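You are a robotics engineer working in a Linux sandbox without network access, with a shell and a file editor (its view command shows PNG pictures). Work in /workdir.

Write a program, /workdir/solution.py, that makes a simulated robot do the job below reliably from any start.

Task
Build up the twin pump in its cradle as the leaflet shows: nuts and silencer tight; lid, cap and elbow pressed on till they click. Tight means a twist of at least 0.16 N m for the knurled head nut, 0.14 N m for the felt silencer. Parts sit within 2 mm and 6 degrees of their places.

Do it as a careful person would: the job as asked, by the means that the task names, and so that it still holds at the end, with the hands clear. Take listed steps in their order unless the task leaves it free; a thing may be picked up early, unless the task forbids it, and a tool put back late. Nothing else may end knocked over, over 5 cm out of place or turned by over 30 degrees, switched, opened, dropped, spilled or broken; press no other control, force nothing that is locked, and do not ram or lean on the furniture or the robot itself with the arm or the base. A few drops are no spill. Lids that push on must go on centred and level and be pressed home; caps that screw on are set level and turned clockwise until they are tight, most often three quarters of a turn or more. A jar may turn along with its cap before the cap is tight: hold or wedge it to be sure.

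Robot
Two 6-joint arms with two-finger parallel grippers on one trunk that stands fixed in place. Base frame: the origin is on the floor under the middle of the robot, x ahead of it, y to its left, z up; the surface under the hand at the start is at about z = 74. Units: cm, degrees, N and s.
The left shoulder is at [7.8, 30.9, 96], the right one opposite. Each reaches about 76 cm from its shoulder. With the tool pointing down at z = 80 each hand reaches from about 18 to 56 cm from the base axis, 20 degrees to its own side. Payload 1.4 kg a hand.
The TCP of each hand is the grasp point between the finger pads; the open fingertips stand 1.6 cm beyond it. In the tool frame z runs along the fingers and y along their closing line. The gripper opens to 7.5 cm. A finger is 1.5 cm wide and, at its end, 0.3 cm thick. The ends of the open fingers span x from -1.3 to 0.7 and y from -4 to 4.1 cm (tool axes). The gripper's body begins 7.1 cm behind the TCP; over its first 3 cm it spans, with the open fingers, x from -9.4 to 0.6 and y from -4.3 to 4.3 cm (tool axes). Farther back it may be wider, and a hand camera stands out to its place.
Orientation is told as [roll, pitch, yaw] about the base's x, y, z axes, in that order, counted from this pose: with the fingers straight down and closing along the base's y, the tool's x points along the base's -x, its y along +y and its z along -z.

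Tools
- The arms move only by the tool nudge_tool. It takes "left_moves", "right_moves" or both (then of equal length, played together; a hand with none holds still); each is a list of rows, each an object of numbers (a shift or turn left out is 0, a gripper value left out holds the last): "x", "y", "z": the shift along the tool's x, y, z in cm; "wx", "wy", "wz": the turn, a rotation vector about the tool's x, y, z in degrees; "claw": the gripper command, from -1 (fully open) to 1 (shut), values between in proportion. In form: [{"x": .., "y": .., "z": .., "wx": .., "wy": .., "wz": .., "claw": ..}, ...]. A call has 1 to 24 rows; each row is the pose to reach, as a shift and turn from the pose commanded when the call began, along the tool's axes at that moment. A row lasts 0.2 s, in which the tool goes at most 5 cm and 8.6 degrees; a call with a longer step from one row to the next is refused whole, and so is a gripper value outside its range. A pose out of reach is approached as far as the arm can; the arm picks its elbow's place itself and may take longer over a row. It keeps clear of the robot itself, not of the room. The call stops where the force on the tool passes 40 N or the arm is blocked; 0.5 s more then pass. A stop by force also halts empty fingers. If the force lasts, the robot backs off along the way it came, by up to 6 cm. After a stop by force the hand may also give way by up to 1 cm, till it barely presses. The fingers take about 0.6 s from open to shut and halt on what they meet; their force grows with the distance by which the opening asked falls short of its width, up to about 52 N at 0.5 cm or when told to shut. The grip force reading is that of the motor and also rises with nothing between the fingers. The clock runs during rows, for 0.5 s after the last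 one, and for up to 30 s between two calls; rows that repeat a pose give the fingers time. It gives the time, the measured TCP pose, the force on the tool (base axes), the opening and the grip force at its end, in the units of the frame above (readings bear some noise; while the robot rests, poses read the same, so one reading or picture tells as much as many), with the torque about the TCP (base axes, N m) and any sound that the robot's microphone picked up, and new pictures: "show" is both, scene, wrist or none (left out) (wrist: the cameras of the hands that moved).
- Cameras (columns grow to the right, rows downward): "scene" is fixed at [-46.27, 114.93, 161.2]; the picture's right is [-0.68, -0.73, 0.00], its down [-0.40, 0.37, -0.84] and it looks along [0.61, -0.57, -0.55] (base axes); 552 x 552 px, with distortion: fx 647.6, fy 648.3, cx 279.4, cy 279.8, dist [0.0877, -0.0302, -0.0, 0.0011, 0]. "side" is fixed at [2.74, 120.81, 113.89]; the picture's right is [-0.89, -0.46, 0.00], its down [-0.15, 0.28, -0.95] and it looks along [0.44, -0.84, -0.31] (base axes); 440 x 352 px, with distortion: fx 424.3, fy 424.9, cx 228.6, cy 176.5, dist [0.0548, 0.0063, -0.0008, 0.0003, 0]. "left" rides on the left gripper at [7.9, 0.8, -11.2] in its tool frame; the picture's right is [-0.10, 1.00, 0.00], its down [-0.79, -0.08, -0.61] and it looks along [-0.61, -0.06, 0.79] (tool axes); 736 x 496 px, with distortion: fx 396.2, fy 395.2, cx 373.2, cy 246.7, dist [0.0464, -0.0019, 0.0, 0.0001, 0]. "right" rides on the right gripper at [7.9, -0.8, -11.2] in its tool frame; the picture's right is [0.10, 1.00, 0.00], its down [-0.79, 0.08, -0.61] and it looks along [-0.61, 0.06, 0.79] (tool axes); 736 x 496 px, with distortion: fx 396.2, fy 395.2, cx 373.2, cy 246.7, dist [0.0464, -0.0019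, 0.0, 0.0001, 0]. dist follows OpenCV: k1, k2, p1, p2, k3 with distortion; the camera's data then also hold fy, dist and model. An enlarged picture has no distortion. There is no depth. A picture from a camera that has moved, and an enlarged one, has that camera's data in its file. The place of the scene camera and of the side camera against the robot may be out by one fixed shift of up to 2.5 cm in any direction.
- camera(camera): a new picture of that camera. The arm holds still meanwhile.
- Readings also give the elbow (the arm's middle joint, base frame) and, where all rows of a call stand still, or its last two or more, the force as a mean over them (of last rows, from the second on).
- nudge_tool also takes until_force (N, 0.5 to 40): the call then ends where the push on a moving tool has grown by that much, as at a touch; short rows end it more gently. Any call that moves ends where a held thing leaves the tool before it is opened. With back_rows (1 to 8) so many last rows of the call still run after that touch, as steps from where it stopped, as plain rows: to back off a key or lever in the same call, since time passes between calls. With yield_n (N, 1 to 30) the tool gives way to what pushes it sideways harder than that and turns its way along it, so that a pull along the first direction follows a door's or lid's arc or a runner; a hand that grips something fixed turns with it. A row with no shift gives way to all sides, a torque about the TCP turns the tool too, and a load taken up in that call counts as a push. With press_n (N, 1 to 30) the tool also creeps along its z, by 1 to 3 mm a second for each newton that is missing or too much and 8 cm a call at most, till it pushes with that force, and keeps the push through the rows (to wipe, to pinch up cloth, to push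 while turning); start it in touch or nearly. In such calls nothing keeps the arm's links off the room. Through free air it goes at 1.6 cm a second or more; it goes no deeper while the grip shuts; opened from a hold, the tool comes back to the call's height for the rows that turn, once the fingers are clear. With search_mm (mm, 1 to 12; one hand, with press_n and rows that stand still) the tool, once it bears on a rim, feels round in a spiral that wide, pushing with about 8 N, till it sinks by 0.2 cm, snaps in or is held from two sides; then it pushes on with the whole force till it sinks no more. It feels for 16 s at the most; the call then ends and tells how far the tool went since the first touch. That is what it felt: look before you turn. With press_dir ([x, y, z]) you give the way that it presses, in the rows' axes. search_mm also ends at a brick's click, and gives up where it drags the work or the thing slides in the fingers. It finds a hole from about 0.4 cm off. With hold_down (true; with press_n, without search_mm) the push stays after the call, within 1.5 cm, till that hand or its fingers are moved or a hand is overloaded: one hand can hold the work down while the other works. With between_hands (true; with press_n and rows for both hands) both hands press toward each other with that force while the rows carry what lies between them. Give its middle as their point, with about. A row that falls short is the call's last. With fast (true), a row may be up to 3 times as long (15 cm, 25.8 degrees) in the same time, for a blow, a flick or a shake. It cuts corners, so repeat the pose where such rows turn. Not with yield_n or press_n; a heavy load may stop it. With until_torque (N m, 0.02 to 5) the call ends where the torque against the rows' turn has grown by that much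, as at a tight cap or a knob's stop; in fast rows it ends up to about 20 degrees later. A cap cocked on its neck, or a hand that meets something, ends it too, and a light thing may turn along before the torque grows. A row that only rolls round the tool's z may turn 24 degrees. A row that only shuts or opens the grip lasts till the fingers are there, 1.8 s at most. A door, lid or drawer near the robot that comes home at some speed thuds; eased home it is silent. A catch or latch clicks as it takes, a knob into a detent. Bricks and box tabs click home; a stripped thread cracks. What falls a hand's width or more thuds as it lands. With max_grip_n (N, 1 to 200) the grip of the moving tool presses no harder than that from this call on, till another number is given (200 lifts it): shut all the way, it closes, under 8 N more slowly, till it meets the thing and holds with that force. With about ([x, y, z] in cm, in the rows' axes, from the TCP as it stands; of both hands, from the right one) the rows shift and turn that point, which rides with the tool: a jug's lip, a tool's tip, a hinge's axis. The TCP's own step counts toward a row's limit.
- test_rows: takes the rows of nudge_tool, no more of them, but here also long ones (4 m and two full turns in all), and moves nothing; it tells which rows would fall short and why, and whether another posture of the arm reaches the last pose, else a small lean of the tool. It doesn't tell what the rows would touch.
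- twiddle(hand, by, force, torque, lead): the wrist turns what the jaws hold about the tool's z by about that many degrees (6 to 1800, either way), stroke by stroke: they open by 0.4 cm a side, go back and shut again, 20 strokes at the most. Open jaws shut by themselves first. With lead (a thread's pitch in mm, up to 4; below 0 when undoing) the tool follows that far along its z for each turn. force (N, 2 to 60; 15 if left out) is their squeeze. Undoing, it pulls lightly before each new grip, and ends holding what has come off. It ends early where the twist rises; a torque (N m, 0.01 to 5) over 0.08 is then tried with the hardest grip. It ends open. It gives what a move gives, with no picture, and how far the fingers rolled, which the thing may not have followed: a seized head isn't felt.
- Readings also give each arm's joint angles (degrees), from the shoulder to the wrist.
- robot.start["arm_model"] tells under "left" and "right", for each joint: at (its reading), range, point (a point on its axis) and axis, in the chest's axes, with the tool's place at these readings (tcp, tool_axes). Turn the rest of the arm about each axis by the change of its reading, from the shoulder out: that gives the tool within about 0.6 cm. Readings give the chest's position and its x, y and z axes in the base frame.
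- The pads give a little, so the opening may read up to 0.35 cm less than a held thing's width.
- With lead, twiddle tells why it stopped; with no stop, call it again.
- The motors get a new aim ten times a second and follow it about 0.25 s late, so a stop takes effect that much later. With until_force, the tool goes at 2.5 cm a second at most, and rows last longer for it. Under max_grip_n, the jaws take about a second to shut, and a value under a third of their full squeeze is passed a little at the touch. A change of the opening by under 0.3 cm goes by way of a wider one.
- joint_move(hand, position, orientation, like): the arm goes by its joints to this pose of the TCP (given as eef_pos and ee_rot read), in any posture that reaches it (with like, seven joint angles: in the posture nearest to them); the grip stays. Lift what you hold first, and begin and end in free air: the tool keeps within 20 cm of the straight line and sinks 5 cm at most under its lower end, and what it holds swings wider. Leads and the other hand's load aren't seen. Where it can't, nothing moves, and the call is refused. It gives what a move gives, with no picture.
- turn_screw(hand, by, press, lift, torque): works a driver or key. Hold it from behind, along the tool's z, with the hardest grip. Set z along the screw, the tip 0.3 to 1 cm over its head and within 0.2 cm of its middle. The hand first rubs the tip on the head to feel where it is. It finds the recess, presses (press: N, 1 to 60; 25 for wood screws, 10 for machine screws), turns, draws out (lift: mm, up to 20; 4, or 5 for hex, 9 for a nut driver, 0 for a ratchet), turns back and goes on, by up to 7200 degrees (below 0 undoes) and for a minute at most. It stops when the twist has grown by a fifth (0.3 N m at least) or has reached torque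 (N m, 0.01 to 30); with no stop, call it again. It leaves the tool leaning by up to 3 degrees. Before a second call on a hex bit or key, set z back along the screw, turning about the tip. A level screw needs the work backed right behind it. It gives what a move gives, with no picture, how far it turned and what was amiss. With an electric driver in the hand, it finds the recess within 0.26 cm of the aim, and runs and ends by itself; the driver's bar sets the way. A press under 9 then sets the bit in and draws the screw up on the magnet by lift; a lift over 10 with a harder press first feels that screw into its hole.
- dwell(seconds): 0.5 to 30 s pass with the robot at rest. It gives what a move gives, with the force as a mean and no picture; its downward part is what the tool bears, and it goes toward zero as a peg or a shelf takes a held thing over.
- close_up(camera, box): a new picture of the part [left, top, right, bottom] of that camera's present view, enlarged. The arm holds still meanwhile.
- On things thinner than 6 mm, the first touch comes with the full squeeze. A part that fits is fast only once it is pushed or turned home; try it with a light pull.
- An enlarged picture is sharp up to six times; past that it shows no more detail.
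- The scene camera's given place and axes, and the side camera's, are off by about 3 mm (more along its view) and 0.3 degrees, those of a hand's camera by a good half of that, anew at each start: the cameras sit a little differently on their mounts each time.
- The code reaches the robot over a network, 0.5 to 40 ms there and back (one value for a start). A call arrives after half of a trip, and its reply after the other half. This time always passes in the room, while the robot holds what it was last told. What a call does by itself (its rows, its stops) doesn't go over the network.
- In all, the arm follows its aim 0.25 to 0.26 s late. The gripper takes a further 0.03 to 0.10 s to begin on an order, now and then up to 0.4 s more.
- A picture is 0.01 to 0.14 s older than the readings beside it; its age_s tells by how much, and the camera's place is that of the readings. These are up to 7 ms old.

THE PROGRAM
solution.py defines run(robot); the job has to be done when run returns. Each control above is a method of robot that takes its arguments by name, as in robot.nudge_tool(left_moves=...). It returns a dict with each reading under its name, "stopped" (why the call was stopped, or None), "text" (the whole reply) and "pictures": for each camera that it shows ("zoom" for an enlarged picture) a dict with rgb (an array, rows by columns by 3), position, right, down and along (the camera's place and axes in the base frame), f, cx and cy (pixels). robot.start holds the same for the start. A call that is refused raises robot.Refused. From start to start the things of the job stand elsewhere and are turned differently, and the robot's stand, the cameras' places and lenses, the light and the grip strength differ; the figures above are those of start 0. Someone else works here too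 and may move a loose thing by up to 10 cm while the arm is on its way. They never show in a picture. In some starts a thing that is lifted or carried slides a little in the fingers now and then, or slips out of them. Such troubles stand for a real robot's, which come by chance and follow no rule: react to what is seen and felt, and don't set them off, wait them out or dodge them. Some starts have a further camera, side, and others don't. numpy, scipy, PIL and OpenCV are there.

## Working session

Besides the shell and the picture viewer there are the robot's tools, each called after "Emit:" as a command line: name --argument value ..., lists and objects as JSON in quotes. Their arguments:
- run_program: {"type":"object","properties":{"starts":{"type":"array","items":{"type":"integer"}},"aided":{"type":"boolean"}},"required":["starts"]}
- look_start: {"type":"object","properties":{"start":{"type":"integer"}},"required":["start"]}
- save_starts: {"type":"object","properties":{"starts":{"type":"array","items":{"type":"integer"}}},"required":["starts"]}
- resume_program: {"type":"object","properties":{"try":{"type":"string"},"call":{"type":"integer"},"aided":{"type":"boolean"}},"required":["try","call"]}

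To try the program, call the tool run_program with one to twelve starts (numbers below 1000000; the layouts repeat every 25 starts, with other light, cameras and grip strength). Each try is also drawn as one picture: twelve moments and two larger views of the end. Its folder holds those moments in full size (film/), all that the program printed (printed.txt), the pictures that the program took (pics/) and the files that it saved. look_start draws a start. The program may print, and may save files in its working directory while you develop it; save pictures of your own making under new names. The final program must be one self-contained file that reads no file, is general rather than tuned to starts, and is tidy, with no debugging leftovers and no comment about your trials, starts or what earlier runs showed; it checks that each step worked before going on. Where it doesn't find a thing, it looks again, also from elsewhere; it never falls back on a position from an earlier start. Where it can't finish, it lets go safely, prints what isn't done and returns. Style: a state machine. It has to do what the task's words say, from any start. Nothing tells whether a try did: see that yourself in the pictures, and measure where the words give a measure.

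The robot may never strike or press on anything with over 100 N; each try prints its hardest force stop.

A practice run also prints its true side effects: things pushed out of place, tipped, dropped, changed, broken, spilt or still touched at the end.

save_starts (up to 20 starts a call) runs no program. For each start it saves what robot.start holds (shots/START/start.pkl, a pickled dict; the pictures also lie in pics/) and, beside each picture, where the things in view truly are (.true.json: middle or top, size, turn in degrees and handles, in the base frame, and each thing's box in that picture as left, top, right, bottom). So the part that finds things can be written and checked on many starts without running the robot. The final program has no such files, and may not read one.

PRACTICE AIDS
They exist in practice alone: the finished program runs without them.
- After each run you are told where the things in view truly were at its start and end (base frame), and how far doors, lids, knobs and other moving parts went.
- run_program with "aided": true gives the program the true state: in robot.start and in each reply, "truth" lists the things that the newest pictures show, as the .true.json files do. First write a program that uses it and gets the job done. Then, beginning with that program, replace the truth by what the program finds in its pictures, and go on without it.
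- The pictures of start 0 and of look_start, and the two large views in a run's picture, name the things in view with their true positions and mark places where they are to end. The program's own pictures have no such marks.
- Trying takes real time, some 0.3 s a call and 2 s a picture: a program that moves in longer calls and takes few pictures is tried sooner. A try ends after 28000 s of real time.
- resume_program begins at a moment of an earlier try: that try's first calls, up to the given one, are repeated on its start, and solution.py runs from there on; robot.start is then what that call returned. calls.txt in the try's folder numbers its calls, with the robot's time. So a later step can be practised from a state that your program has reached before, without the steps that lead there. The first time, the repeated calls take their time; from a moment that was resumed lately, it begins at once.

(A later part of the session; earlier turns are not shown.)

Emit:
run_program --starts '[213,217,221,230,211,212,214,215,216,218,220,223]' --aided true

```text
start 213: the program ran to its end; ended at 1727 s after 1686 calls; force stops 0; side effects: none; picture: runs/036_start213/film.png
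truly, at the start (base frame, cm): twin cylinder sleeve middle [62.2, 37.2, 75.6], turned -80.0 degrees; pegged valve plate middle [49.0, 40.5, 74.8], turned 24.0 degrees; reed valve middle [32.9, 19.6, 74.4], turned 68.0 degrees; head gasket middle [40.5, 63.0, 75.8], turned -90.0 degrees; black intake head middle [63.2, 51.1, 75.1], turned -4.0 degrees; twin cylinder sleeve middle [46.5, -35.7, 75.6], turned 161.0 degrees; pegged valve plate middle [56.8, 4.5, 74.8], turned -75.0 degrees; reed valve middle [56.9, 24.3, 74.4], turned 6.0 degrees; head gasket middle [57.0, -21.0, 75.8], turned -90.0 degrees; silver outlet head middle [43.0, -6.2, 75.1], turned -179.0 degrees; copper link pipe middle [29.0, 21.0, 76.4], turned -90.0 degrees; twin pump capacitor middle [68.8, 20.3, 77.6], turned -103.0 degrees; knurled head nut middle [56.3, 34.3, 74.7], turned 154.0 degrees; knurled head nut middle [73.7, 58.7, 74.7], turned 150.0 degrees; knurled head nut middle [42.4, 2.6, 74.7], turned -173.0 degrees; knurled head nut middle [56.6, 19.0, 74.7], turned 68.0 degrees
truly, at the end (base frame, cm): twin cylinder sleeve middle [43.1, 27.0, 86.6], turned -94.0 degrees; pegged valve plate middle [43.0, 27.0, 89.0], turned -90.0 degrees; reed valve middle [44.1, 38.8, 74.4], turned -71.0 degrees; head gasket middle [40.5, 63.0, 75.8], turned -90.0 degrees; black intake head middle [63.2, 51.1, 75.1], turned -4.0 degrees; twin cylinder sleeve middle [43.0, 15.0, 86.6], turned -78.0 degrees; pegged valve plate middle [43.0, 15.0, 89.0], turned -90.0 degrees; reed valve middle [43.1, 27.0, 89.6], turned -89.0 degrees; head gasket middle [57.0, -21.0, 75.8], turned -90.0 degrees; silver outlet head middle [43.0, -6.2, 75.1], turned -179.0 degrees; copper link pipe middle [29.0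, 21.0, 76.4], turned -90.0 degrees; twin pump capacitor middle [49.0, 21.0, 85.7], turned -57.0 degrees; knurled head nut middle [56.3, 34.3, 74.7], turned 154.0 degrees; knurled head nut middle [73.7, 58.7, 74.7], turned 150.0 degrees; knurled head nut middle [56.6, 19.0, 74.7], turned 68.0 degrees; felt silencer middle [24.9, 50.3, 76.8], turned 62.0 degrees
the reed valve is not on its seat
insert: the reed valve doesn't go on
insert: the reed valve doesn't go on
insert: the reed valve doesn't go on
insert: the reed valve doesn't go on
Not done: reed valve, reed valve, gasket, gasket, black head, silver head, nut, nut, nut, nut, elbow, silencer, pipe
fitted 7 pump [42.64 21.43 74.24]

start 217: the program ran to its end; ended at 1643 s after 1611 calls; force stops 0; side effects: none; picture: runs/036_start217/film.png
truly, at the start (base frame, cm): twin cylinder sleeve middle [25.5, -8.5, 75.6], turned -124.0 degrees; pegged valve plate middle [43.2, -8.8, 74.8], turned -43.0 degrees; reed valve middle [52.5, 2.6, 74.4], turned 48.0 degrees; head gasket middle [40.5, 13.0, 75.8], turned -90.0 degrees; black intake head middle [50.4, 24.3, 75.1], turned 64.0 degrees; twin cylinder sleeve middle [50.3, -45.7, 75.6], turned 86.0 degrees; pegged valve plate middle [59.4, -55.3, 74.8], turned -140.0 degrees; reed valve middle [43.1, -51.6, 74.4], turned 120.0 degrees; head gasket middle [57.0, -71.0, 75.8], turned -90.0 degrees; silver outlet head middle [24.2, -63.4, 75.1], turned 162.0 degrees; copper link pipe middle [29.0, -29.0, 76.4], turned -90.0 degrees; twin pump capacitor middle [58.3, -23.7, 77.6], turned 39.0 degrees; knurled head nut middle [61.3, 17.2, 74.7], turned -61.0 degrees; knurled head nut middle [32.8, -11.1, 74.7], turned 137.0 degrees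; knurled head nut middle [48.1, -57.7, 74.7], turned 170.0 degrees; knurled head nut middle [53.8, -82.9, 74.7], turned 149.0 degrees
truly, at the end (base frame, cm): twin cylinder sleeve middle [43.0, -35.0, 86.6], turned 174.0 degrees; pegged valve plate middle [43.0, -23.0, 89.0], turned -90.0 degrees; reed valve middle [41.8, -10.9, 74.4], turned -69.0 degrees; head gasket middle [40.5, 13.0, 75.8], turned -90.0 degrees; black intake head middle [50.4, 24.3, 75.1], turned 64.0 degrees; twin cylinder sleeve middle [43.0, -23.0, 86.6], turned 99.0 degrees; pegged valve plate middle [42.9, -35.1, 89.0], turned -90.0 degrees; reed valve middle [43.0, -23.0, 89.6], turned 89.0 degrees; head gasket middle [57.0, -71.0, 75.8], turned -90.0 degrees; silver outlet head middle [24.2, -63.4, 75.1], turned 162.0 degrees; copper link pipe middle [29.0, -29.0, 76.4], turned -90.0 degrees; twin pump capacitor middle [49.0, -29.0, 85.7], turned 22.0 degrees; knurled head nut middle [61.3, 17.2, 74.7], turned -61.0 degrees; knurled head nut middle [32.8, -11.1, 74.7], turned 137.0 degrees; knurled head nut middle [48.1, -57.7, 74.7], turned 170.0 degrees; knurled head nut middle [53.8, -82.9, 74.7], turned 149.0 degrees
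the reed valve is not on its seat
insert: the reed valve doesn't go on
insert: the reed valve doesn't go on
insert: the reed valve doesn't go on
insert: the reed valve doesn't go on
Not done: reed valve, reed valve, gasket, gasket, black head, silver head, nut, nut, nut, nut, elbow, silencer, pipe
fitted 7 pump [ 42.18 -29.2   74.37]

start 221: the program ran to its end; ended at 1640 s after 1624 calls; force stops 0; side effects: none; picture: runs/036_start221/film.png
truly, at the start (base frame, cm): twin cylinder sleeve middle [62.1, 31.1, 75.6], turned -87.0 degrees; pegged valve plate middle [42.7, 40.2, 74.8], turned -165.0 degrees; reed valve middle [33.2, 46.5, 74.4], turned -80.0 degrees; head gasket middle [40.5, 63.0, 75.8], turned -90.0 degrees; black intake head middle [67.5, 57.0, 75.1], turned -121.0 degrees; twin cylinder sleeve middle [62.3, 18.1, 75.6], turned -12.0 degrees; pegged valve plate middle [45.1, 4.0, 74.8], turned -64.0 degrees; reed valve middle [24.6, -13.1, 74.4], turned 156.0 degrees; head gasket middle [57.0, -21.0, 75.8], turned -90.0 degrees; silver outlet head middle [38.2, -12.0, 75.1], turned 27.0 degrees; copper link pipe middle [29.0, 21.0, 76.4], turned -90.0 degrees; twin pump capacitor middle [41.1, 51.1, 77.6], turned 35.0 degrees; knurled head nut middle [22.6, 41.3, 74.7], turned 31.0 degrees; knurled head nut middle [59.1, 66.6, 74.7], turned -44.0 degrees; knurled head nut middle [63.5, -10.5, 74.7], turned 162.0 degrees; knurled head nut middle [55.9, 3.6, 74.7], turned -99.0 degrees
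truly, at the end (base frame, cm): twin cylinder sleeve middle [43.1, 27.0, 86.6], turned -88.0 degrees; pegged valve plate middle [42.9, 27.0, 89.0], turned -90.0 degrees; reed valve middle [43.0, 27.0, 89.6], turned -90.0 degrees; head gasket middle [40.5, 63.0, 75.8], turned -90.0 degrees; black intake head middle [67.5, 57.0, 75.1], turned -121.0 degrees; twin cylinder sleeve middle [43.0, 15.0, 86.6], turned 32.0 degrees; pegged valve plate middle [43.0, 15.0, 89.0], turned 90.0 degrees; reed valve middle [43.8, 39.0, 74.4], turned -70.0 degrees; head gasket middle [57.0, -21.0, 75.8], turned -90.0 degrees; silver outlet head middle [38.2, -12.0, 75.1], turned 27.0 degrees; copper link pipe middle [29.0, 21.0, 76.4], turned -90.0 degrees; twin pump capacitor middle [49.0, 21.0, 85.7], turned -11.0 degrees; knurled head nut middle [22.6, 41.3, 74.7], turned 31.0 degrees; knurled head nut middle [59.1, 66.6, 74.7], turned -44.0 degrees; felt silencer middle [32.0, 31.2, 76.8], turned -76.0 degrees; outlet elbow middle [55.6, 18.7, 75.4], turned -88.0 degrees
the reed valve is not on its seat
insert: the reed valve doesn't go on
insert: the reed valve doesn't go on
insert: the reed valve doesn't go on
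insert: the reed valve doesn't go on
Not done: reed valve, reed valve, gasket, gasket, black head, silver head, nut, nut, nut, nut, elbow, silencer, pipe
fitted 7 pump [42.75 21.06 74.24]

start 230: the program ran to its end; ended at 1413 s after 944 calls; force stops 0; side effects: none; picture: runs/036_start230/film.png
truly, at the start (base frame, cm): twin cylinder sleeve middle [59.7, 52.6, 75.6], turned 50.0 degrees; pegged valve plate middle [41.5, 60.7, 74.8], turned -96.0 degrees; reed valve middle [29.4, 46.4, 74.4], turned -42.0 degrees; head gasket middle [40.5, 73.0, 75.8], turned -90.0 degrees; black intake head middle [56.1, 76.8, 75.1], turned -71.0 degrees; twin cylinder sleeve middle [42.5, -3.3, 75.6], turned 96.0 degrees; pegged valve plate middle [30.7, -2.3, 74.8], turned 28.0 degrees; reed valve middle [55.8, 25.8, 74.4], turned 5.0 degrees; head gasket middle [57.0, -11.0, 75.8], turned -90.0 degrees; silver outlet head middle [56.7, -1.5, 75.1], turned 98.0 degrees; copper link pipe middle [29.0, 31.0, 76.4], turned -90.0 degrees; twin pump capacitor middle [52.9, 44.0, 77.6], turned -4.0 degrees; knurled head nut middle [23.1, 39.3, 74.7], turned 130.0 degrees; knurled head nut middle [54.5, 31.8, 74.7], turned 87.0 degrees; knurled head nut middle [33.8, 26.1, 74.7], turned -167.0 degrees; knurled head nut middle [44.2, -11.5, 74.7], turned 178.0 degrees
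truly, at the end (base frame, cm): twin cylinder sleeve middle [43.0, 25.0, 86.6], turned 34.0 degrees; pegged valve plate middle [43.0, 25.0, 89.0], turned -90.0 degrees; reed valve middle [43.1, 37.0, 89.6], turned -90.0 degrees; head gasket middle [40.5, 73.0, 75.8], turned -90.0 degrees; black intake head middle [56.1, 76.8, 75.1], turned -71.0 degrees; twin cylinder sleeve middle [43.0, 37.0, 86.6], turned 141.0 degrees; pegged valve plate middle [43.1, 37.0, 89.0], turned 90.0 degrees; reed valve middle [43.0, 25.0, 89.6], turned 90.0 degrees; head gasket middle [57.0, -11.0, 75.8], turned -90.0 degrees; silver outlet head middle [56.7, -1.5, 75.1], turned 98.0 degrees; copper link pipe middle [29.0, 31.0, 76.4], turned -90.0 degrees; twin pump capacitor middle [49.0, 30.9, 85.7], turned -19.0 degrees; knurled head nut middle [23.1, 39.3, 74.7], turned 130.0 degrees; knurled head nut middle [54.5, 31.8, 74.7], turned 87.0 degrees; knurled head nut middle [33.8, 26.1, 74.7], turned -167.0 degrees; felt silencer middle [31.1, 13.7, 76.8], turned 23.0 degrees
the reed valve is not on its seat
choose: no reed valve can be found and taken
choose: no reed valve can be found and taken
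choose: no reed valve can be found and taken
choose: no reed valve can be found and taken
choose: no reed valve can be found and taken
Not done: reed valve, gasket, gasket, black head, silver head, nut, nut, nut, nut, elbow, silencer, pipe
fitted 8 pump [43.93 30.7  74.31]

start 211: the program ran to its end; ended at 1474 s after 1386 calls; force stops 0; side effects: tw body tipped; picture: runs/036_start211/film.png
truly, at the start (base frame, cm): twin cylinder sleeve middle [63.3, 41.7, 75.6], turned -175.0 degrees; pegged valve plate middle [69.5, 26.0, 74.8], turned 2.0 degrees; reed valve middle [33.0, 45.0, 74.4], turned 19.0 degrees; head gasket middle [40.9, 68.0, 75.8], turned -89.0 degrees; black intake head middle [42.6, 49.4, 75.1], turned -24.0 degrees; twin cylinder sleeve middle [56.2, -7.2, 75.6], turned -49.0 degrees; pegged valve plate middle [42.3, 4.8, 74.8], turned 129.0 degrees; reed valve middle [61.4, 28.0, 74.4], turned -42.0 degrees; head gasket middle [57.0, -16.0, 75.8], turned -90.0 degrees; silver outlet head middle [44.5, -7.7, 75.1], turned 152.0 degrees; copper link pipe middle [29.0, 26.0, 76.4], turned -90.0 degrees; twin pump capacitor middle [44.1, 76.9, 77.6], turned 69.0 degrees; knurled head nut middle [26.8, 55.6, 74.7], turned 131.0 degrees; knurled head nut middle [42.8, 58.4, 74.7], turned -152.0 degrees; knurled head nut middle [56.2, 10.3, 74.7], turned 149.0 degrees; knurled head nut middle [29.1, -2.1, 74.7], turned -115.0 degrees
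truly, at the end (base frame, cm): twin cylinder sleeve middle [53.3, 29.0, 84.3], turned 110.0 degrees; pegged valve plate middle [42.2, 6.0, 74.8], turned 50.0 degrees; reed valve middle [33.0, 45.0, 74.4], turned 19.0 degrees; head gasket middle [40.9, 68.0, 75.8], turned -89.0 degrees; black intake head middle [42.6, 49.4, 75.1], turned -24.0 degrees; twin cylinder sleeve middle [51.5, 40.3, 80.6], turned 78.0 degrees; pegged valve plate middle [53.9, 40.8, 81.1], turned 99.0 degrees; reed valve middle [58.8, 28.7, 74.4], turned -109.0 degrees; head gasket middle [57.0, -16.0, 75.8], turned -90.0 degrees; silver outlet head middle [44.5, -7.7, 75.1], turned 152.0 degrees; copper link pipe middle [29.0, 26.0, 76.4], turned -90.0 degrees; twin pump capacitor middle [53.3, 32.8, 76.6], turned 94.0 degrees; knurled head nut middle [26.8, 55.6, 74.7], turned 131.0 degrees; knurled head nut middle [42.8, 58.4, 74.7], turned -152.0 degrees; knurled head nut middle [56.2, 10.3, 74.7], turned 149.0 degrees; knurled head nut middle [29.1, -2.1, 74.7], turned -115.0 degrees
take: the valve plate is no longer there
take: the valve plate doesn't show in the fingers
insert: the pump doesn't show under the valve plate
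insert: the pump doesn't show under the valve plate
insert: the pump doesn't show under the valve plate
insert: the pump doesn't show under the valve plate
insert: the pump doesn't show under the valve plate
insert: the pump doesn't show under the valve plate
insert: the pump doesn't show under the valve plate
insert: the pump doesn't show under the valve plate
insert: the pump doesn't show under the valve plate
insert: the pump doesn't show under the valve plate
Not done: valve plate, reed valve, reed valve, gasket, gasket, black head, silver head, nut, nut, nut, nut, elbow, silencer, pipe
fitted 6 pump [42.54 26.23 74.28]

start 212: the program ran to its end; ended at 2052 s after 1640 calls; force stops 0; side effects: none; picture: runs/036_start212/film.png
truly, at the start (base frame, cm): twin cylinder sleeve middle [66.1, 27.6, 75.6], turned -150.0 degrees; pegged valve plate middle [38.1, 39.9, 74.8], turned -95.0 degrees; reed valve middle [32.2, 54.1, 74.4], turned 56.0 degrees; head gasket middle [40.5, 63.0, 75.8], turned -90.0 degrees; black intake head middle [67.9, 60.0, 75.1], turned -64.0 degrees; twin cylinder sleeve middle [33.5, 2.4, 75.6], turned -66.0 degrees; pegged valve plate middle [50.6, 1.9, 74.8], turned -106.0 degrees; reed valve middle [54.0, -6.7, 74.4], turned -178.0 degrees; head gasket middle [57.0, -21.0, 75.8], turned -90.0 degrees; silver outlet head middle [43.7, -15.0, 75.1], turned -50.0 degrees; copper link pipe middle [29.0, 21.0, 76.4], turned -90.0 degrees; twin pump capacitor middle [56.2, 20.4, 77.6], turned -44.0 degrees; knurled head nut middle [50.7, 41.1, 74.7], turned 125.0 degrees; knurled head nut middle [51.3, 36.8, 74.7], turned -65.0 degrees; knurled head nut middle [62.4, -11.5, 74.7], turned 178.0 degrees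; knurled head nut middle [40.5, 4.5, 74.7], turned -41.0 degrees
truly, at the end (base frame, cm): twin cylinder sleeve middle [42.9, 15.0, 86.6], turned -150.0 degrees; pegged valve plate middle [43.0, 27.1, 89.0], turned -91.0 degrees; reed valve middle [43.0, 27.0, 89.6], turned 90.0 degrees; head gasket middle [43.0, 27.0, 89.3], turned -91.0 degrees; black intake head middle [43.1, 27.1, 90.6], turned -91.0 degrees; twin cylinder sleeve middle [43.1, 27.0, 86.6], turned -21.0 degrees; pegged valve plate middle [43.0, 15.0, 89.0], turned -91.0 degrees; head gasket middle [42.9, 15.0, 89.3], turned -91.0 degrees; silver outlet head middle [43.0, 15.1, 90.6], turned -91.0 degrees; copper link pipe middle [43.1, 21.1, 92.9], turned -90.0 degrees; twin pump capacitor middle [48.9, 21.0, 85.7], turned -60.0 degrees; knurled head nut middle [39.6, 27.1, 92.4], turned 140.0 degrees; knurled head nut middle [46.4, 15.0, 92.4], turned -126.0 degrees; knurled head nut middle [39.6, 15.1, 92.4], turned -31.0 degrees; knurled head nut middle [46.4, 27.0, 92.4], turned 10.0 degrees; felt silencer middle [43.1, 28.3, 93.8], turned -166.0 degrees
the pipe has slid in the fingers
The pump is built up.
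fitted 20 pump [43.   21.04 74.26]

start 214: the program ran to its end; ended at 1942 s after 1499 calls; force stops 0; side effects: none; picture: runs/036_start214/film.png
truly, at the start (base frame, cm): twin cylinder sleeve middle [20.4, 58.8, 75.6], turned 68.0 degrees; pegged valve plate middle [55.6, 44.2, 74.8], turned -109.0 degrees; reed valve middle [52.6, 22.2, 74.4], turned 143.0 degrees; head gasket middle [35.5, 68.0, 75.8], turned -90.0 degrees; black intake head middle [71.6, 48.2, 75.1], turned 11.0 degrees; twin cylinder sleeve middle [59.9, 19.9, 75.6], turned 16.0 degrees; pegged valve plate middle [41.3, 6.2, 74.8], turned -67.0 degrees; reed valve middle [31.2, 5.9, 74.4], turned -8.0 degrees; head gasket middle [52.2, -16.0, 75.8], turned -93.0 degrees; silver outlet head middle [33.7, -11.3, 75.1], turned -91.0 degrees; copper link pipe middle [24.0, 26.0, 76.4], turned -90.0 degrees; twin pump capacitor middle [40.4, 49.1, 77.6], turned 155.0 degrees; knurled head nut middle [44.8, 79.1, 74.7], turned 104.0 degrees; knurled head nut middle [39.8, 58.8, 74.7], turned 29.0 degrees; knurled head nut middle [19.3, 4.5, 74.7], turned -152.0 degrees; knurled head nut middle [19.6, -6.8, 74.7], turned -73.0 degrees
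truly, at the end (base frame, cm): twin cylinder sleeve middle [37.9, 20.1, 86.6], turned 5.0 degrees; pegged valve plate middle [38.0, 20.1, 89.0], turned -91.0 degrees; reed valve middle [38.0, 20.1, 89.6], turned 89.0 degrees; head gasket middle [38.0, 32.1, 89.3], turned -91.0 degrees; black intake head middle [38.1, 32.1, 90.6], turned -91.0 degrees; twin cylinder sleeve middle [38.0, 32.0, 86.6], turned 17.0 degrees; pegged valve plate middle [38.1, 32.1, 89.0], turned -91.0 degrees; reed valve middle [38.0, 32.1, 89.6], turned 89.0 degrees; head gasket middle [38.0, 20.1, 89.3], turned -91.0 degrees; silver outlet head middle [38.0, 20.1, 90.6], turned -91.0 degrees; copper link pipe middle [38.0, 26.1, 92.9], turned 90.0 degrees; twin pump capacitor middle [43.9, 26.0, 85.7], turned 110.0 degrees; knurled head nut middle [34.6, 32.1, 92.4], turned 150.0 degrees; knurled head nut middle [41.5, 32.0, 92.4], turned -41.0 degrees; knurled head nut middle [34.6, 20.1, 92.4], turned -1.0 degrees; knurled head nut middle [41.4, 20.0, 92.4], turned -37.0 degrees
take: the sleeve is no longer there
take: the elbow is not in the fingers
approach: no clear way
approach: no clear way
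The pump is built up.
fitted 20 pump [37.49 26.25 74.26]

start 215: the program ran to its end; ended at 1998 s after 1558 calls; force stops 0; side effects: none; picture: runs/036_start215/film.png
truly, at the start (base frame, cm): twin cylinder sleeve middle [59.3, 38.9, 75.6], turned -158.0 degrees; pegged valve plate middle [56.6, 25.7, 74.8], turned -173.0 degrees; reed valve middle [50.1, 5.4, 74.4], turned -166.0 degrees; head gasket middle [40.5, 63.0, 75.8], turned -90.0 degrees; black intake head middle [69.6, 53.3, 75.1], turned 2.0 degrees; twin cylinder sleeve middle [62.0, 6.4, 75.6], turned -79.0 degrees; pegged valve plate middle [29.0, 3.6, 74.8], turned -12.0 degrees; reed valve middle [27.5, -23.2, 74.4], turned -60.0 degrees; head gasket middle [57.0, -21.0, 75.8], turned -90.0 degrees; silver outlet head middle [53.8, -7.2, 75.1], turned 164.0 degrees; copper link pipe middle [29.0, 21.0, 76.4], turned -90.0 degrees; twin pump capacitor middle [64.7, 29.5, 77.6], turned -66.0 degrees; knurled head nut middle [42.5, 38.6, 74.7], turned -84.0 degrees; knurled head nut middle [33.0, 35.1, 74.7], turned 90.0 degrees; knurled head nut middle [36.7, -3.2, 74.7], turned 0.0 degrees; knurled head nut middle [44.8, -15.0, 74.7], turned -166.0 degrees
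truly, at the end (base frame, cm): twin cylinder sleeve middle [42.9, 27.1, 86.6], turned -158.0 degrees; pegged valve plate middle [42.9, 15.1, 89.0], turned 89.0 degrees; head gasket middle [43.0, 27.1, 89.3], turned -90.0 degrees; black intake head middle [43.1, 27.1, 90.6], turned -90.0 degrees; twin cylinder sleeve middle [42.9, 15.0, 86.6], turned -34.0 degrees; pegged valve plate middle [43.0, 27.1, 89.0], turned 90.0 degrees; reed valve middle [42.9, 15.0, 89.6], turned -91.0 degrees; head gasket middle [42.9, 15.1, 89.3], turned -91.0 degrees; silver outlet head middle [42.9, 15.1, 90.6], turned -91.0 degrees; copper link pipe middle [43.0, 21.1, 92.9], turned -90.0 degrees; twin pump capacitor middle [48.9, 21.0, 85.7], turned -78.0 degrees; knurled head nut middle [46.4, 27.0, 92.4], turned -90.0 degrees; knurled head nut middle [46.3, 15.0, 92.4], turned 7.0 degrees; knurled head nut middle [39.6, 27.1, 92.4], turned 106.0 degrees; knurled head nut middle [39.5, 15.1, 92.4], turned -47.0 degrees; felt silencer middle [43.1, 28.3, 93.8], turned 80.0 degrees
The pump is built up.
fitted 20 pump [42.65 21.29 74.28]

start 216: the program ran to its end; ended at 2533 s after 2126 calls; force stops 0; side effects: none; picture: runs/036_start216/film.png
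truly, at the start (base frame, cm): twin cylinder sleeve middle [57.9, 62.8, 75.6], turned 125.0 degrees; pegged valve plate middle [65.4, 35.9, 74.8], turned 76.0 degrees; reed valve middle [30.2, 58.9, 74.4], turned 51.0 degrees; head gasket middle [35.5, 68.0, 75.8], turned -90.0 degrees; black intake head middle [72.2, 57.4, 75.1], turned 171.0 degrees; twin cylinder sleeve middle [55.7, 7.5, 75.6], turned 172.0 degrees; pegged valve plate middle [26.6, 10.3, 74.8], turned -76.0 degrees; reed valve middle [22.3, -21.3, 74.4], turned 163.0 degrees; head gasket middle [52.0, -16.0, 75.8], turned -90.0 degrees; silver outlet head middle [35.8, -9.2, 75.1], turned 21.0 degrees; copper link pipe middle [24.0, 26.0, 76.4], turned -90.0 degrees; twin pump capacitor middle [42.3, 54.8, 77.6], turned -102.0 degrees; knurled head nut middle [51.0, 62.3, 74.7], turned -76.0 degrees; knurled head nut middle [55.5, 37.4, 74.7], turned -90.0 degrees; knurled head nut middle [44.5, 3.5, 74.7], turned -14.0 degrees; knurled head nut middle [51.0, 33.5, 74.7], turned 69.0 degrees
truly, at the end (base frame, cm): twin cylinder sleeve middle [37.9, 20.0, 86.6], turned 111.0 degrees; pegged valve plate middle [37.9, 32.0, 89.0], turned 90.0 degrees; reed valve middle [37.9, 32.0, 89.6], turned -90.0 degrees; head gasket middle [37.9, 32.1, 89.3], turned -90.0 degrees; black intake head middle [38.0, 32.1, 90.6], turned -90.0 degrees; twin cylinder sleeve middle [38.0, 32.0, 86.6], turned -172.0 degrees; pegged valve plate middle [37.9, 20.0, 89.0], turned 90.0 degrees; reed valve middle [38.0, 20.0, 89.6], turned -90.0 degrees; head gasket middle [38.0, 20.1, 89.3], turned 90.0 degrees; silver outlet head middle [37.9, 20.1, 90.6], turned -90.0 degrees; copper link pipe middle [38.0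, 26.0, 92.9], turned -90.0 degrees; twin pump capacitor middle [43.9, 26.0, 85.7], turned -146.0 degrees; knurled head nut middle [34.5, 20.0, 92.4], turned -60.0 degrees; knurled head nut middle [41.3, 20.0, 92.4], turned 135.0 degrees; knurled head nut middle [41.4, 32.0, 92.4], turned 7.0 degrees; knurled head nut middle [34.6, 32.0, 92.4], turned 169.0 degrees
insert: the elbow doesn't go on
insert: the elbow doesn't go on
insert: the elbow lies askew in the fingers
The pump is built up.
fitted 20 pump [37.33 26.14 74.25]

start 218: the program ran to its end; ended at 2644 s after 2068 calls; force stops 4, the hardest at 40 N; side effects: none; picture: runs/036_start218/film.png
truly, at the start (base frame, cm): twin cylinder sleeve middle [30.7, 52.0, 75.6], turned -107.0 degrees; pegged valve plate middle [57.9, 47.8, 74.8], turned -153.0 degrees; reed valve middle [50.7, 33.8, 74.4], turned -43.0 degrees; head gasket middle [35.5, 68.0, 75.8], turned -90.0 degrees; black intake head middle [67.6, 69.6, 75.1], turned -144.0 degrees; twin cylinder sleeve middle [62.0, 33.4, 75.6], turned -145.0 degrees; pegged valve plate middle [27.6, -20.2, 74.8], turned 112.0 degrees; reed valve middle [46.3, 12.0, 74.4], turned 136.0 degrees; head gasket middle [52.0, -16.0, 75.8], turned -90.0 degrees; silver outlet head middle [19.5, -1.1, 75.1], turned -85.0 degrees; copper link pipe middle [24.0, 26.0, 76.4], turned -90.0 degrees; twin pump capacitor middle [42.1, 43.6, 77.6], turned -162.0 degrees; knurled head nut middle [55.7, 64.0, 74.7], turned -72.0 degrees; knurled head nut middle [40.8, 48.9, 74.7], turned -76.0 degrees; knurled head nut middle [45.7, -19.3, 74.7], turned 146.0 degrees; felt silencer middle [28.3, 28.8, 76.8], turned -1.0 degrees
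truly, at the end (base frame, cm): twin cylinder sleeve middle [38.0, 32.0, 86.6], turned -137.0 degrees; pegged valve plate middle [37.9, 20.1, 89.0], turned 89.0 degrees; head gasket middle [38.1, 32.0, 89.3], turned -91.0 degrees; black intake head middle [38.1, 32.1, 90.6], turned -91.0 degrees; twin cylinder sleeve middle [38.0, 20.1, 86.6], turned -132.0 degrees; pegged valve plate middle [38.1, 32.1, 89.0], turned -90.0 degrees; head gasket middle [37.9, 20.1, 89.3], turned 89.0 degrees; silver outlet head middle [38.0, 20.1, 90.6], turned -91.0 degrees; copper link pipe middle [38.0, 26.1, 92.9], turned -90.0 degrees; twin pump capacitor middle [43.9, 26.0, 85.7], turned -176.0 degrees; knurled head nut middle [41.4, 20.0, 92.4], turned -120.0 degrees; knurled head nut middle [41.4, 32.0, 92.4], turned -145.0 degrees; knurled head nut middle [34.6, 20.1, 92.4], turned -102.0 degrees; knurled head nut middle [34.6, 32.1, 92.4], turned -138.0 degrees; felt silencer middle [38.1, 33.3, 93.8], turned -46.0 degrees; outlet elbow middle [37.9, 18.3, 92.4], turned -90.0 degrees
the sleeve has slid in the fingers
take: the black head is not in the fingers
take: the fingers missed the nut
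take: the elbow is no longer there
take: the elbow is not in the fingers
The pump is built up.
fitted 20 pump [36.72 26.31 74.24]

start 220: the program ran to its end; ended at 2100 s after 1618 calls; force stops 0; side effects: none; picture: runs/036_start220/film.png
truly, at the start (base frame, cm): twin cylinder sleeve middle [59.1, 20.3, 75.6], turned -38.0 degrees; pegged valve plate middle [54.3, 39.4, 74.8], turned -5.0 degrees; reed valve middle [61.3, 46.6, 74.4], turned 47.0 degrees; head gasket middle [40.5, 63.0, 75.8], turned -90.0 degrees; black intake head middle [71.0, 26.7, 75.1], turned 88.0 degrees; twin cylinder sleeve middle [58.3, -2.8, 75.6], turned 75.0 degrees; pegged valve plate middle [42.7, -0.4, 74.8], turned 29.0 degrees; reed valve middle [40.4, 39.1, 74.4], turned -100.0 degrees; head gasket middle [56.6, -21.0, 75.8], turned -92.0 degrees; silver outlet head middle [37.7, -22.3, 75.1], turned 79.0 degrees; copper link pipe middle [29.0, 21.0, 76.4], turned -90.0 degrees; twin pump capacitor middle [22.5, 29.8, 77.6], turned 51.0 degrees; knurled head nut middle [60.7, 52.5, 74.7], turned -133.0 degrees; knurled head nut middle [38.5, 72.6, 74.7], turned -117.0 degrees; knurled head nut middle [54.7, 13.9, 74.7], turned 10.0 degrees; knurled head nut middle [51.3, 0.0, 74.7], turned 157.0 degrees
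truly, at the end (base frame, cm): twin cylinder sleeve middle [42.9, 27.0, 86.6], turned 6.0 degrees; pegged valve plate middle [42.9, 15.1, 89.0], turned -91.0 degrees; reed valve middle [42.8, 15.0, 89.6], turned -91.0 degrees; head gasket middle [42.9, 27.0, 89.3], turned -91.0 degrees; black intake head middle [43.0, 27.1, 90.6], turned -90.0 degrees; twin cylinder sleeve middle [42.9, 15.0, 86.6], turned 150.0 degrees; pegged valve plate middle [43.0, 27.0, 89.0], turned 89.0 degrees; reed valve middle [42.9, 27.0, 89.6], turned -91.0 degrees; head gasket middle [42.9, 15.1, 89.3], turned 89.0 degrees; silver outlet head middle [42.9, 15.1, 90.6], turned -90.0 degrees; copper link pipe middle [42.9, 21.1, 92.9], turned -90.0 degrees; twin pump capacitor middle [48.9, 21.0, 85.7], turned 125.0 degrees; knurled head nut middle [39.5, 15.0, 92.4], turned -103.0 degrees; knurled head nut middle [46.3, 15.0, 92.4], turned 137.0 degrees; knurled head nut middle [46.4, 27.0, 92.4], turned 44.0 degrees; knurled head nut middle [39.6, 27.0, 92.4], turned -96.0 degrees
The pump is built up.
fitted 20 pump [42.44 21.05 74.31]

start 223: the program ran to its end; ended at 2082 s after 1632 calls; force stops 0; side effects: none; picture: runs/036_start223/film.png
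truly, at the start (base frame, cm): twin cylinder sleeve middle [52.2, 41.9, 75.6], turned -32.0 degrees; pegged valve plate middle [33.3, 39.5, 74.8], turned 24.0 degrees; reed valve middle [53.5, 34.6, 74.4], turned 0.0 degrees; head gasket middle [40.5, 63.0, 75.8], turned -90.0 degrees; black intake head middle [65.4, 65.9, 75.1], turned 74.0 degrees; twin cylinder sleeve middle [62.0, 38.1, 75.6], turned -122.0 degrees; pegged valve plate middle [47.6, -31.8, 74.8], turned -31.0 degrees; reed valve middle [59.6, 23.8, 74.4], turned -61.0 degrees; head gasket middle [57.0, -21.0, 75.8], turned -90.0 degrees; silver outlet head middle [50.6, 1.6, 75.1], turned -158.0 degrees; copper link pipe middle [29.0, 21.0, 76.4], turned -90.0 degrees; twin pump capacitor middle [39.0, 71.3, 77.6], turned -65.0 degrees; knurled head nut middle [64.4, 55.8, 74.7], turned 40.0 degrees; knurled head nut middle [58.2, 56.4, 74.7], turned -118.0 degrees; knurled head nut middle [45.5, -18.7, 74.7], turned -74.0 degrees; knurled head nut middle [24.1, -4.3, 74.7], turned 58.0 degrees
truly, at the end (base frame, cm): twin cylinder sleeve middle [43.0, 27.0, 86.7], turned -47.0 degrees; pegged valve plate middle [43.0, 27.0, 89.2], turned -90.0 degrees; reed valve middle [42.9, 27.0, 89.7], turned -90.0 degrees; head gasket middle [43.0, 27.0, 89.4], turned -91.0 degrees; black intake head middle [43.0, 27.0, 90.7], turned -90.0 degrees; twin cylinder sleeve middle [42.9, 15.0, 86.6], turned -138.0 degrees; pegged valve plate middle [42.9, 15.0, 89.1], turned -90.0 degrees; reed valve middle [42.9, 15.1, 89.6], turned -90.0 degrees; head gasket middle [43.0, 15.0, 89.3], turned -91.0 degrees; silver outlet head middle [43.0, 15.0, 90.6], turned -90.0 degrees; copper link pipe middle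 [43.0, 21.1, 93.0], turned -90.0 degrees; twin pump capacitor middle [48.9, 21.0, 85.8], turned -140.0 degrees; knurled head nut middle [39.5, 15.0, 92.4], turned 48.0 degrees; knurled head nut middle [39.6, 27.0, 92.5], turned -99.0 degrees; knurled head nut middle [46.3, 14.9, 92.4], turned -40.0 degrees; knurled head nut middle [46.4, 26.9, 92.5], turned 150.0 degrees
take: the reed valve is no longer there
screw: the nut is not on its thread
The pump is built up.
fitted 20 pump [42.03 21.54 74.26]
```

```bash
cd /workdir; pkill -f "sleep 5100"; sleep 1; rm -f STOP; ps aux | grep -c "sleep 5100"; ls; ls runs | tail -15; cat tools/st.sh
```

```text
1
__pycache__
dev.py
devlib.py
frozen
kin.py
load.py
mon.txt
pics
protos.py
py
replay.py
runs
scratch
shots
solution.py
src
start0
tmp.png
tmp2.png
tools
035_start208
035_start209
035_start210
036_start211
036_start212
036_start213
036_start214
036_start215
036_start216
036_start217
036_start218
036_start220
036_start221
036_start223
036_start230
#!/bin/bash
# st.sh RUN a b [regex]: log lines between calls a and b (default: states only)
awk -v a=$2 -v b=$3 '$1>=a && $1<=b' /workdir/runs/$1/log.txt | grep -E "${4:-^ *[0-9]+ +[0-9.]+ [A-Z]}" | cut -c1-${W:-140}
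```

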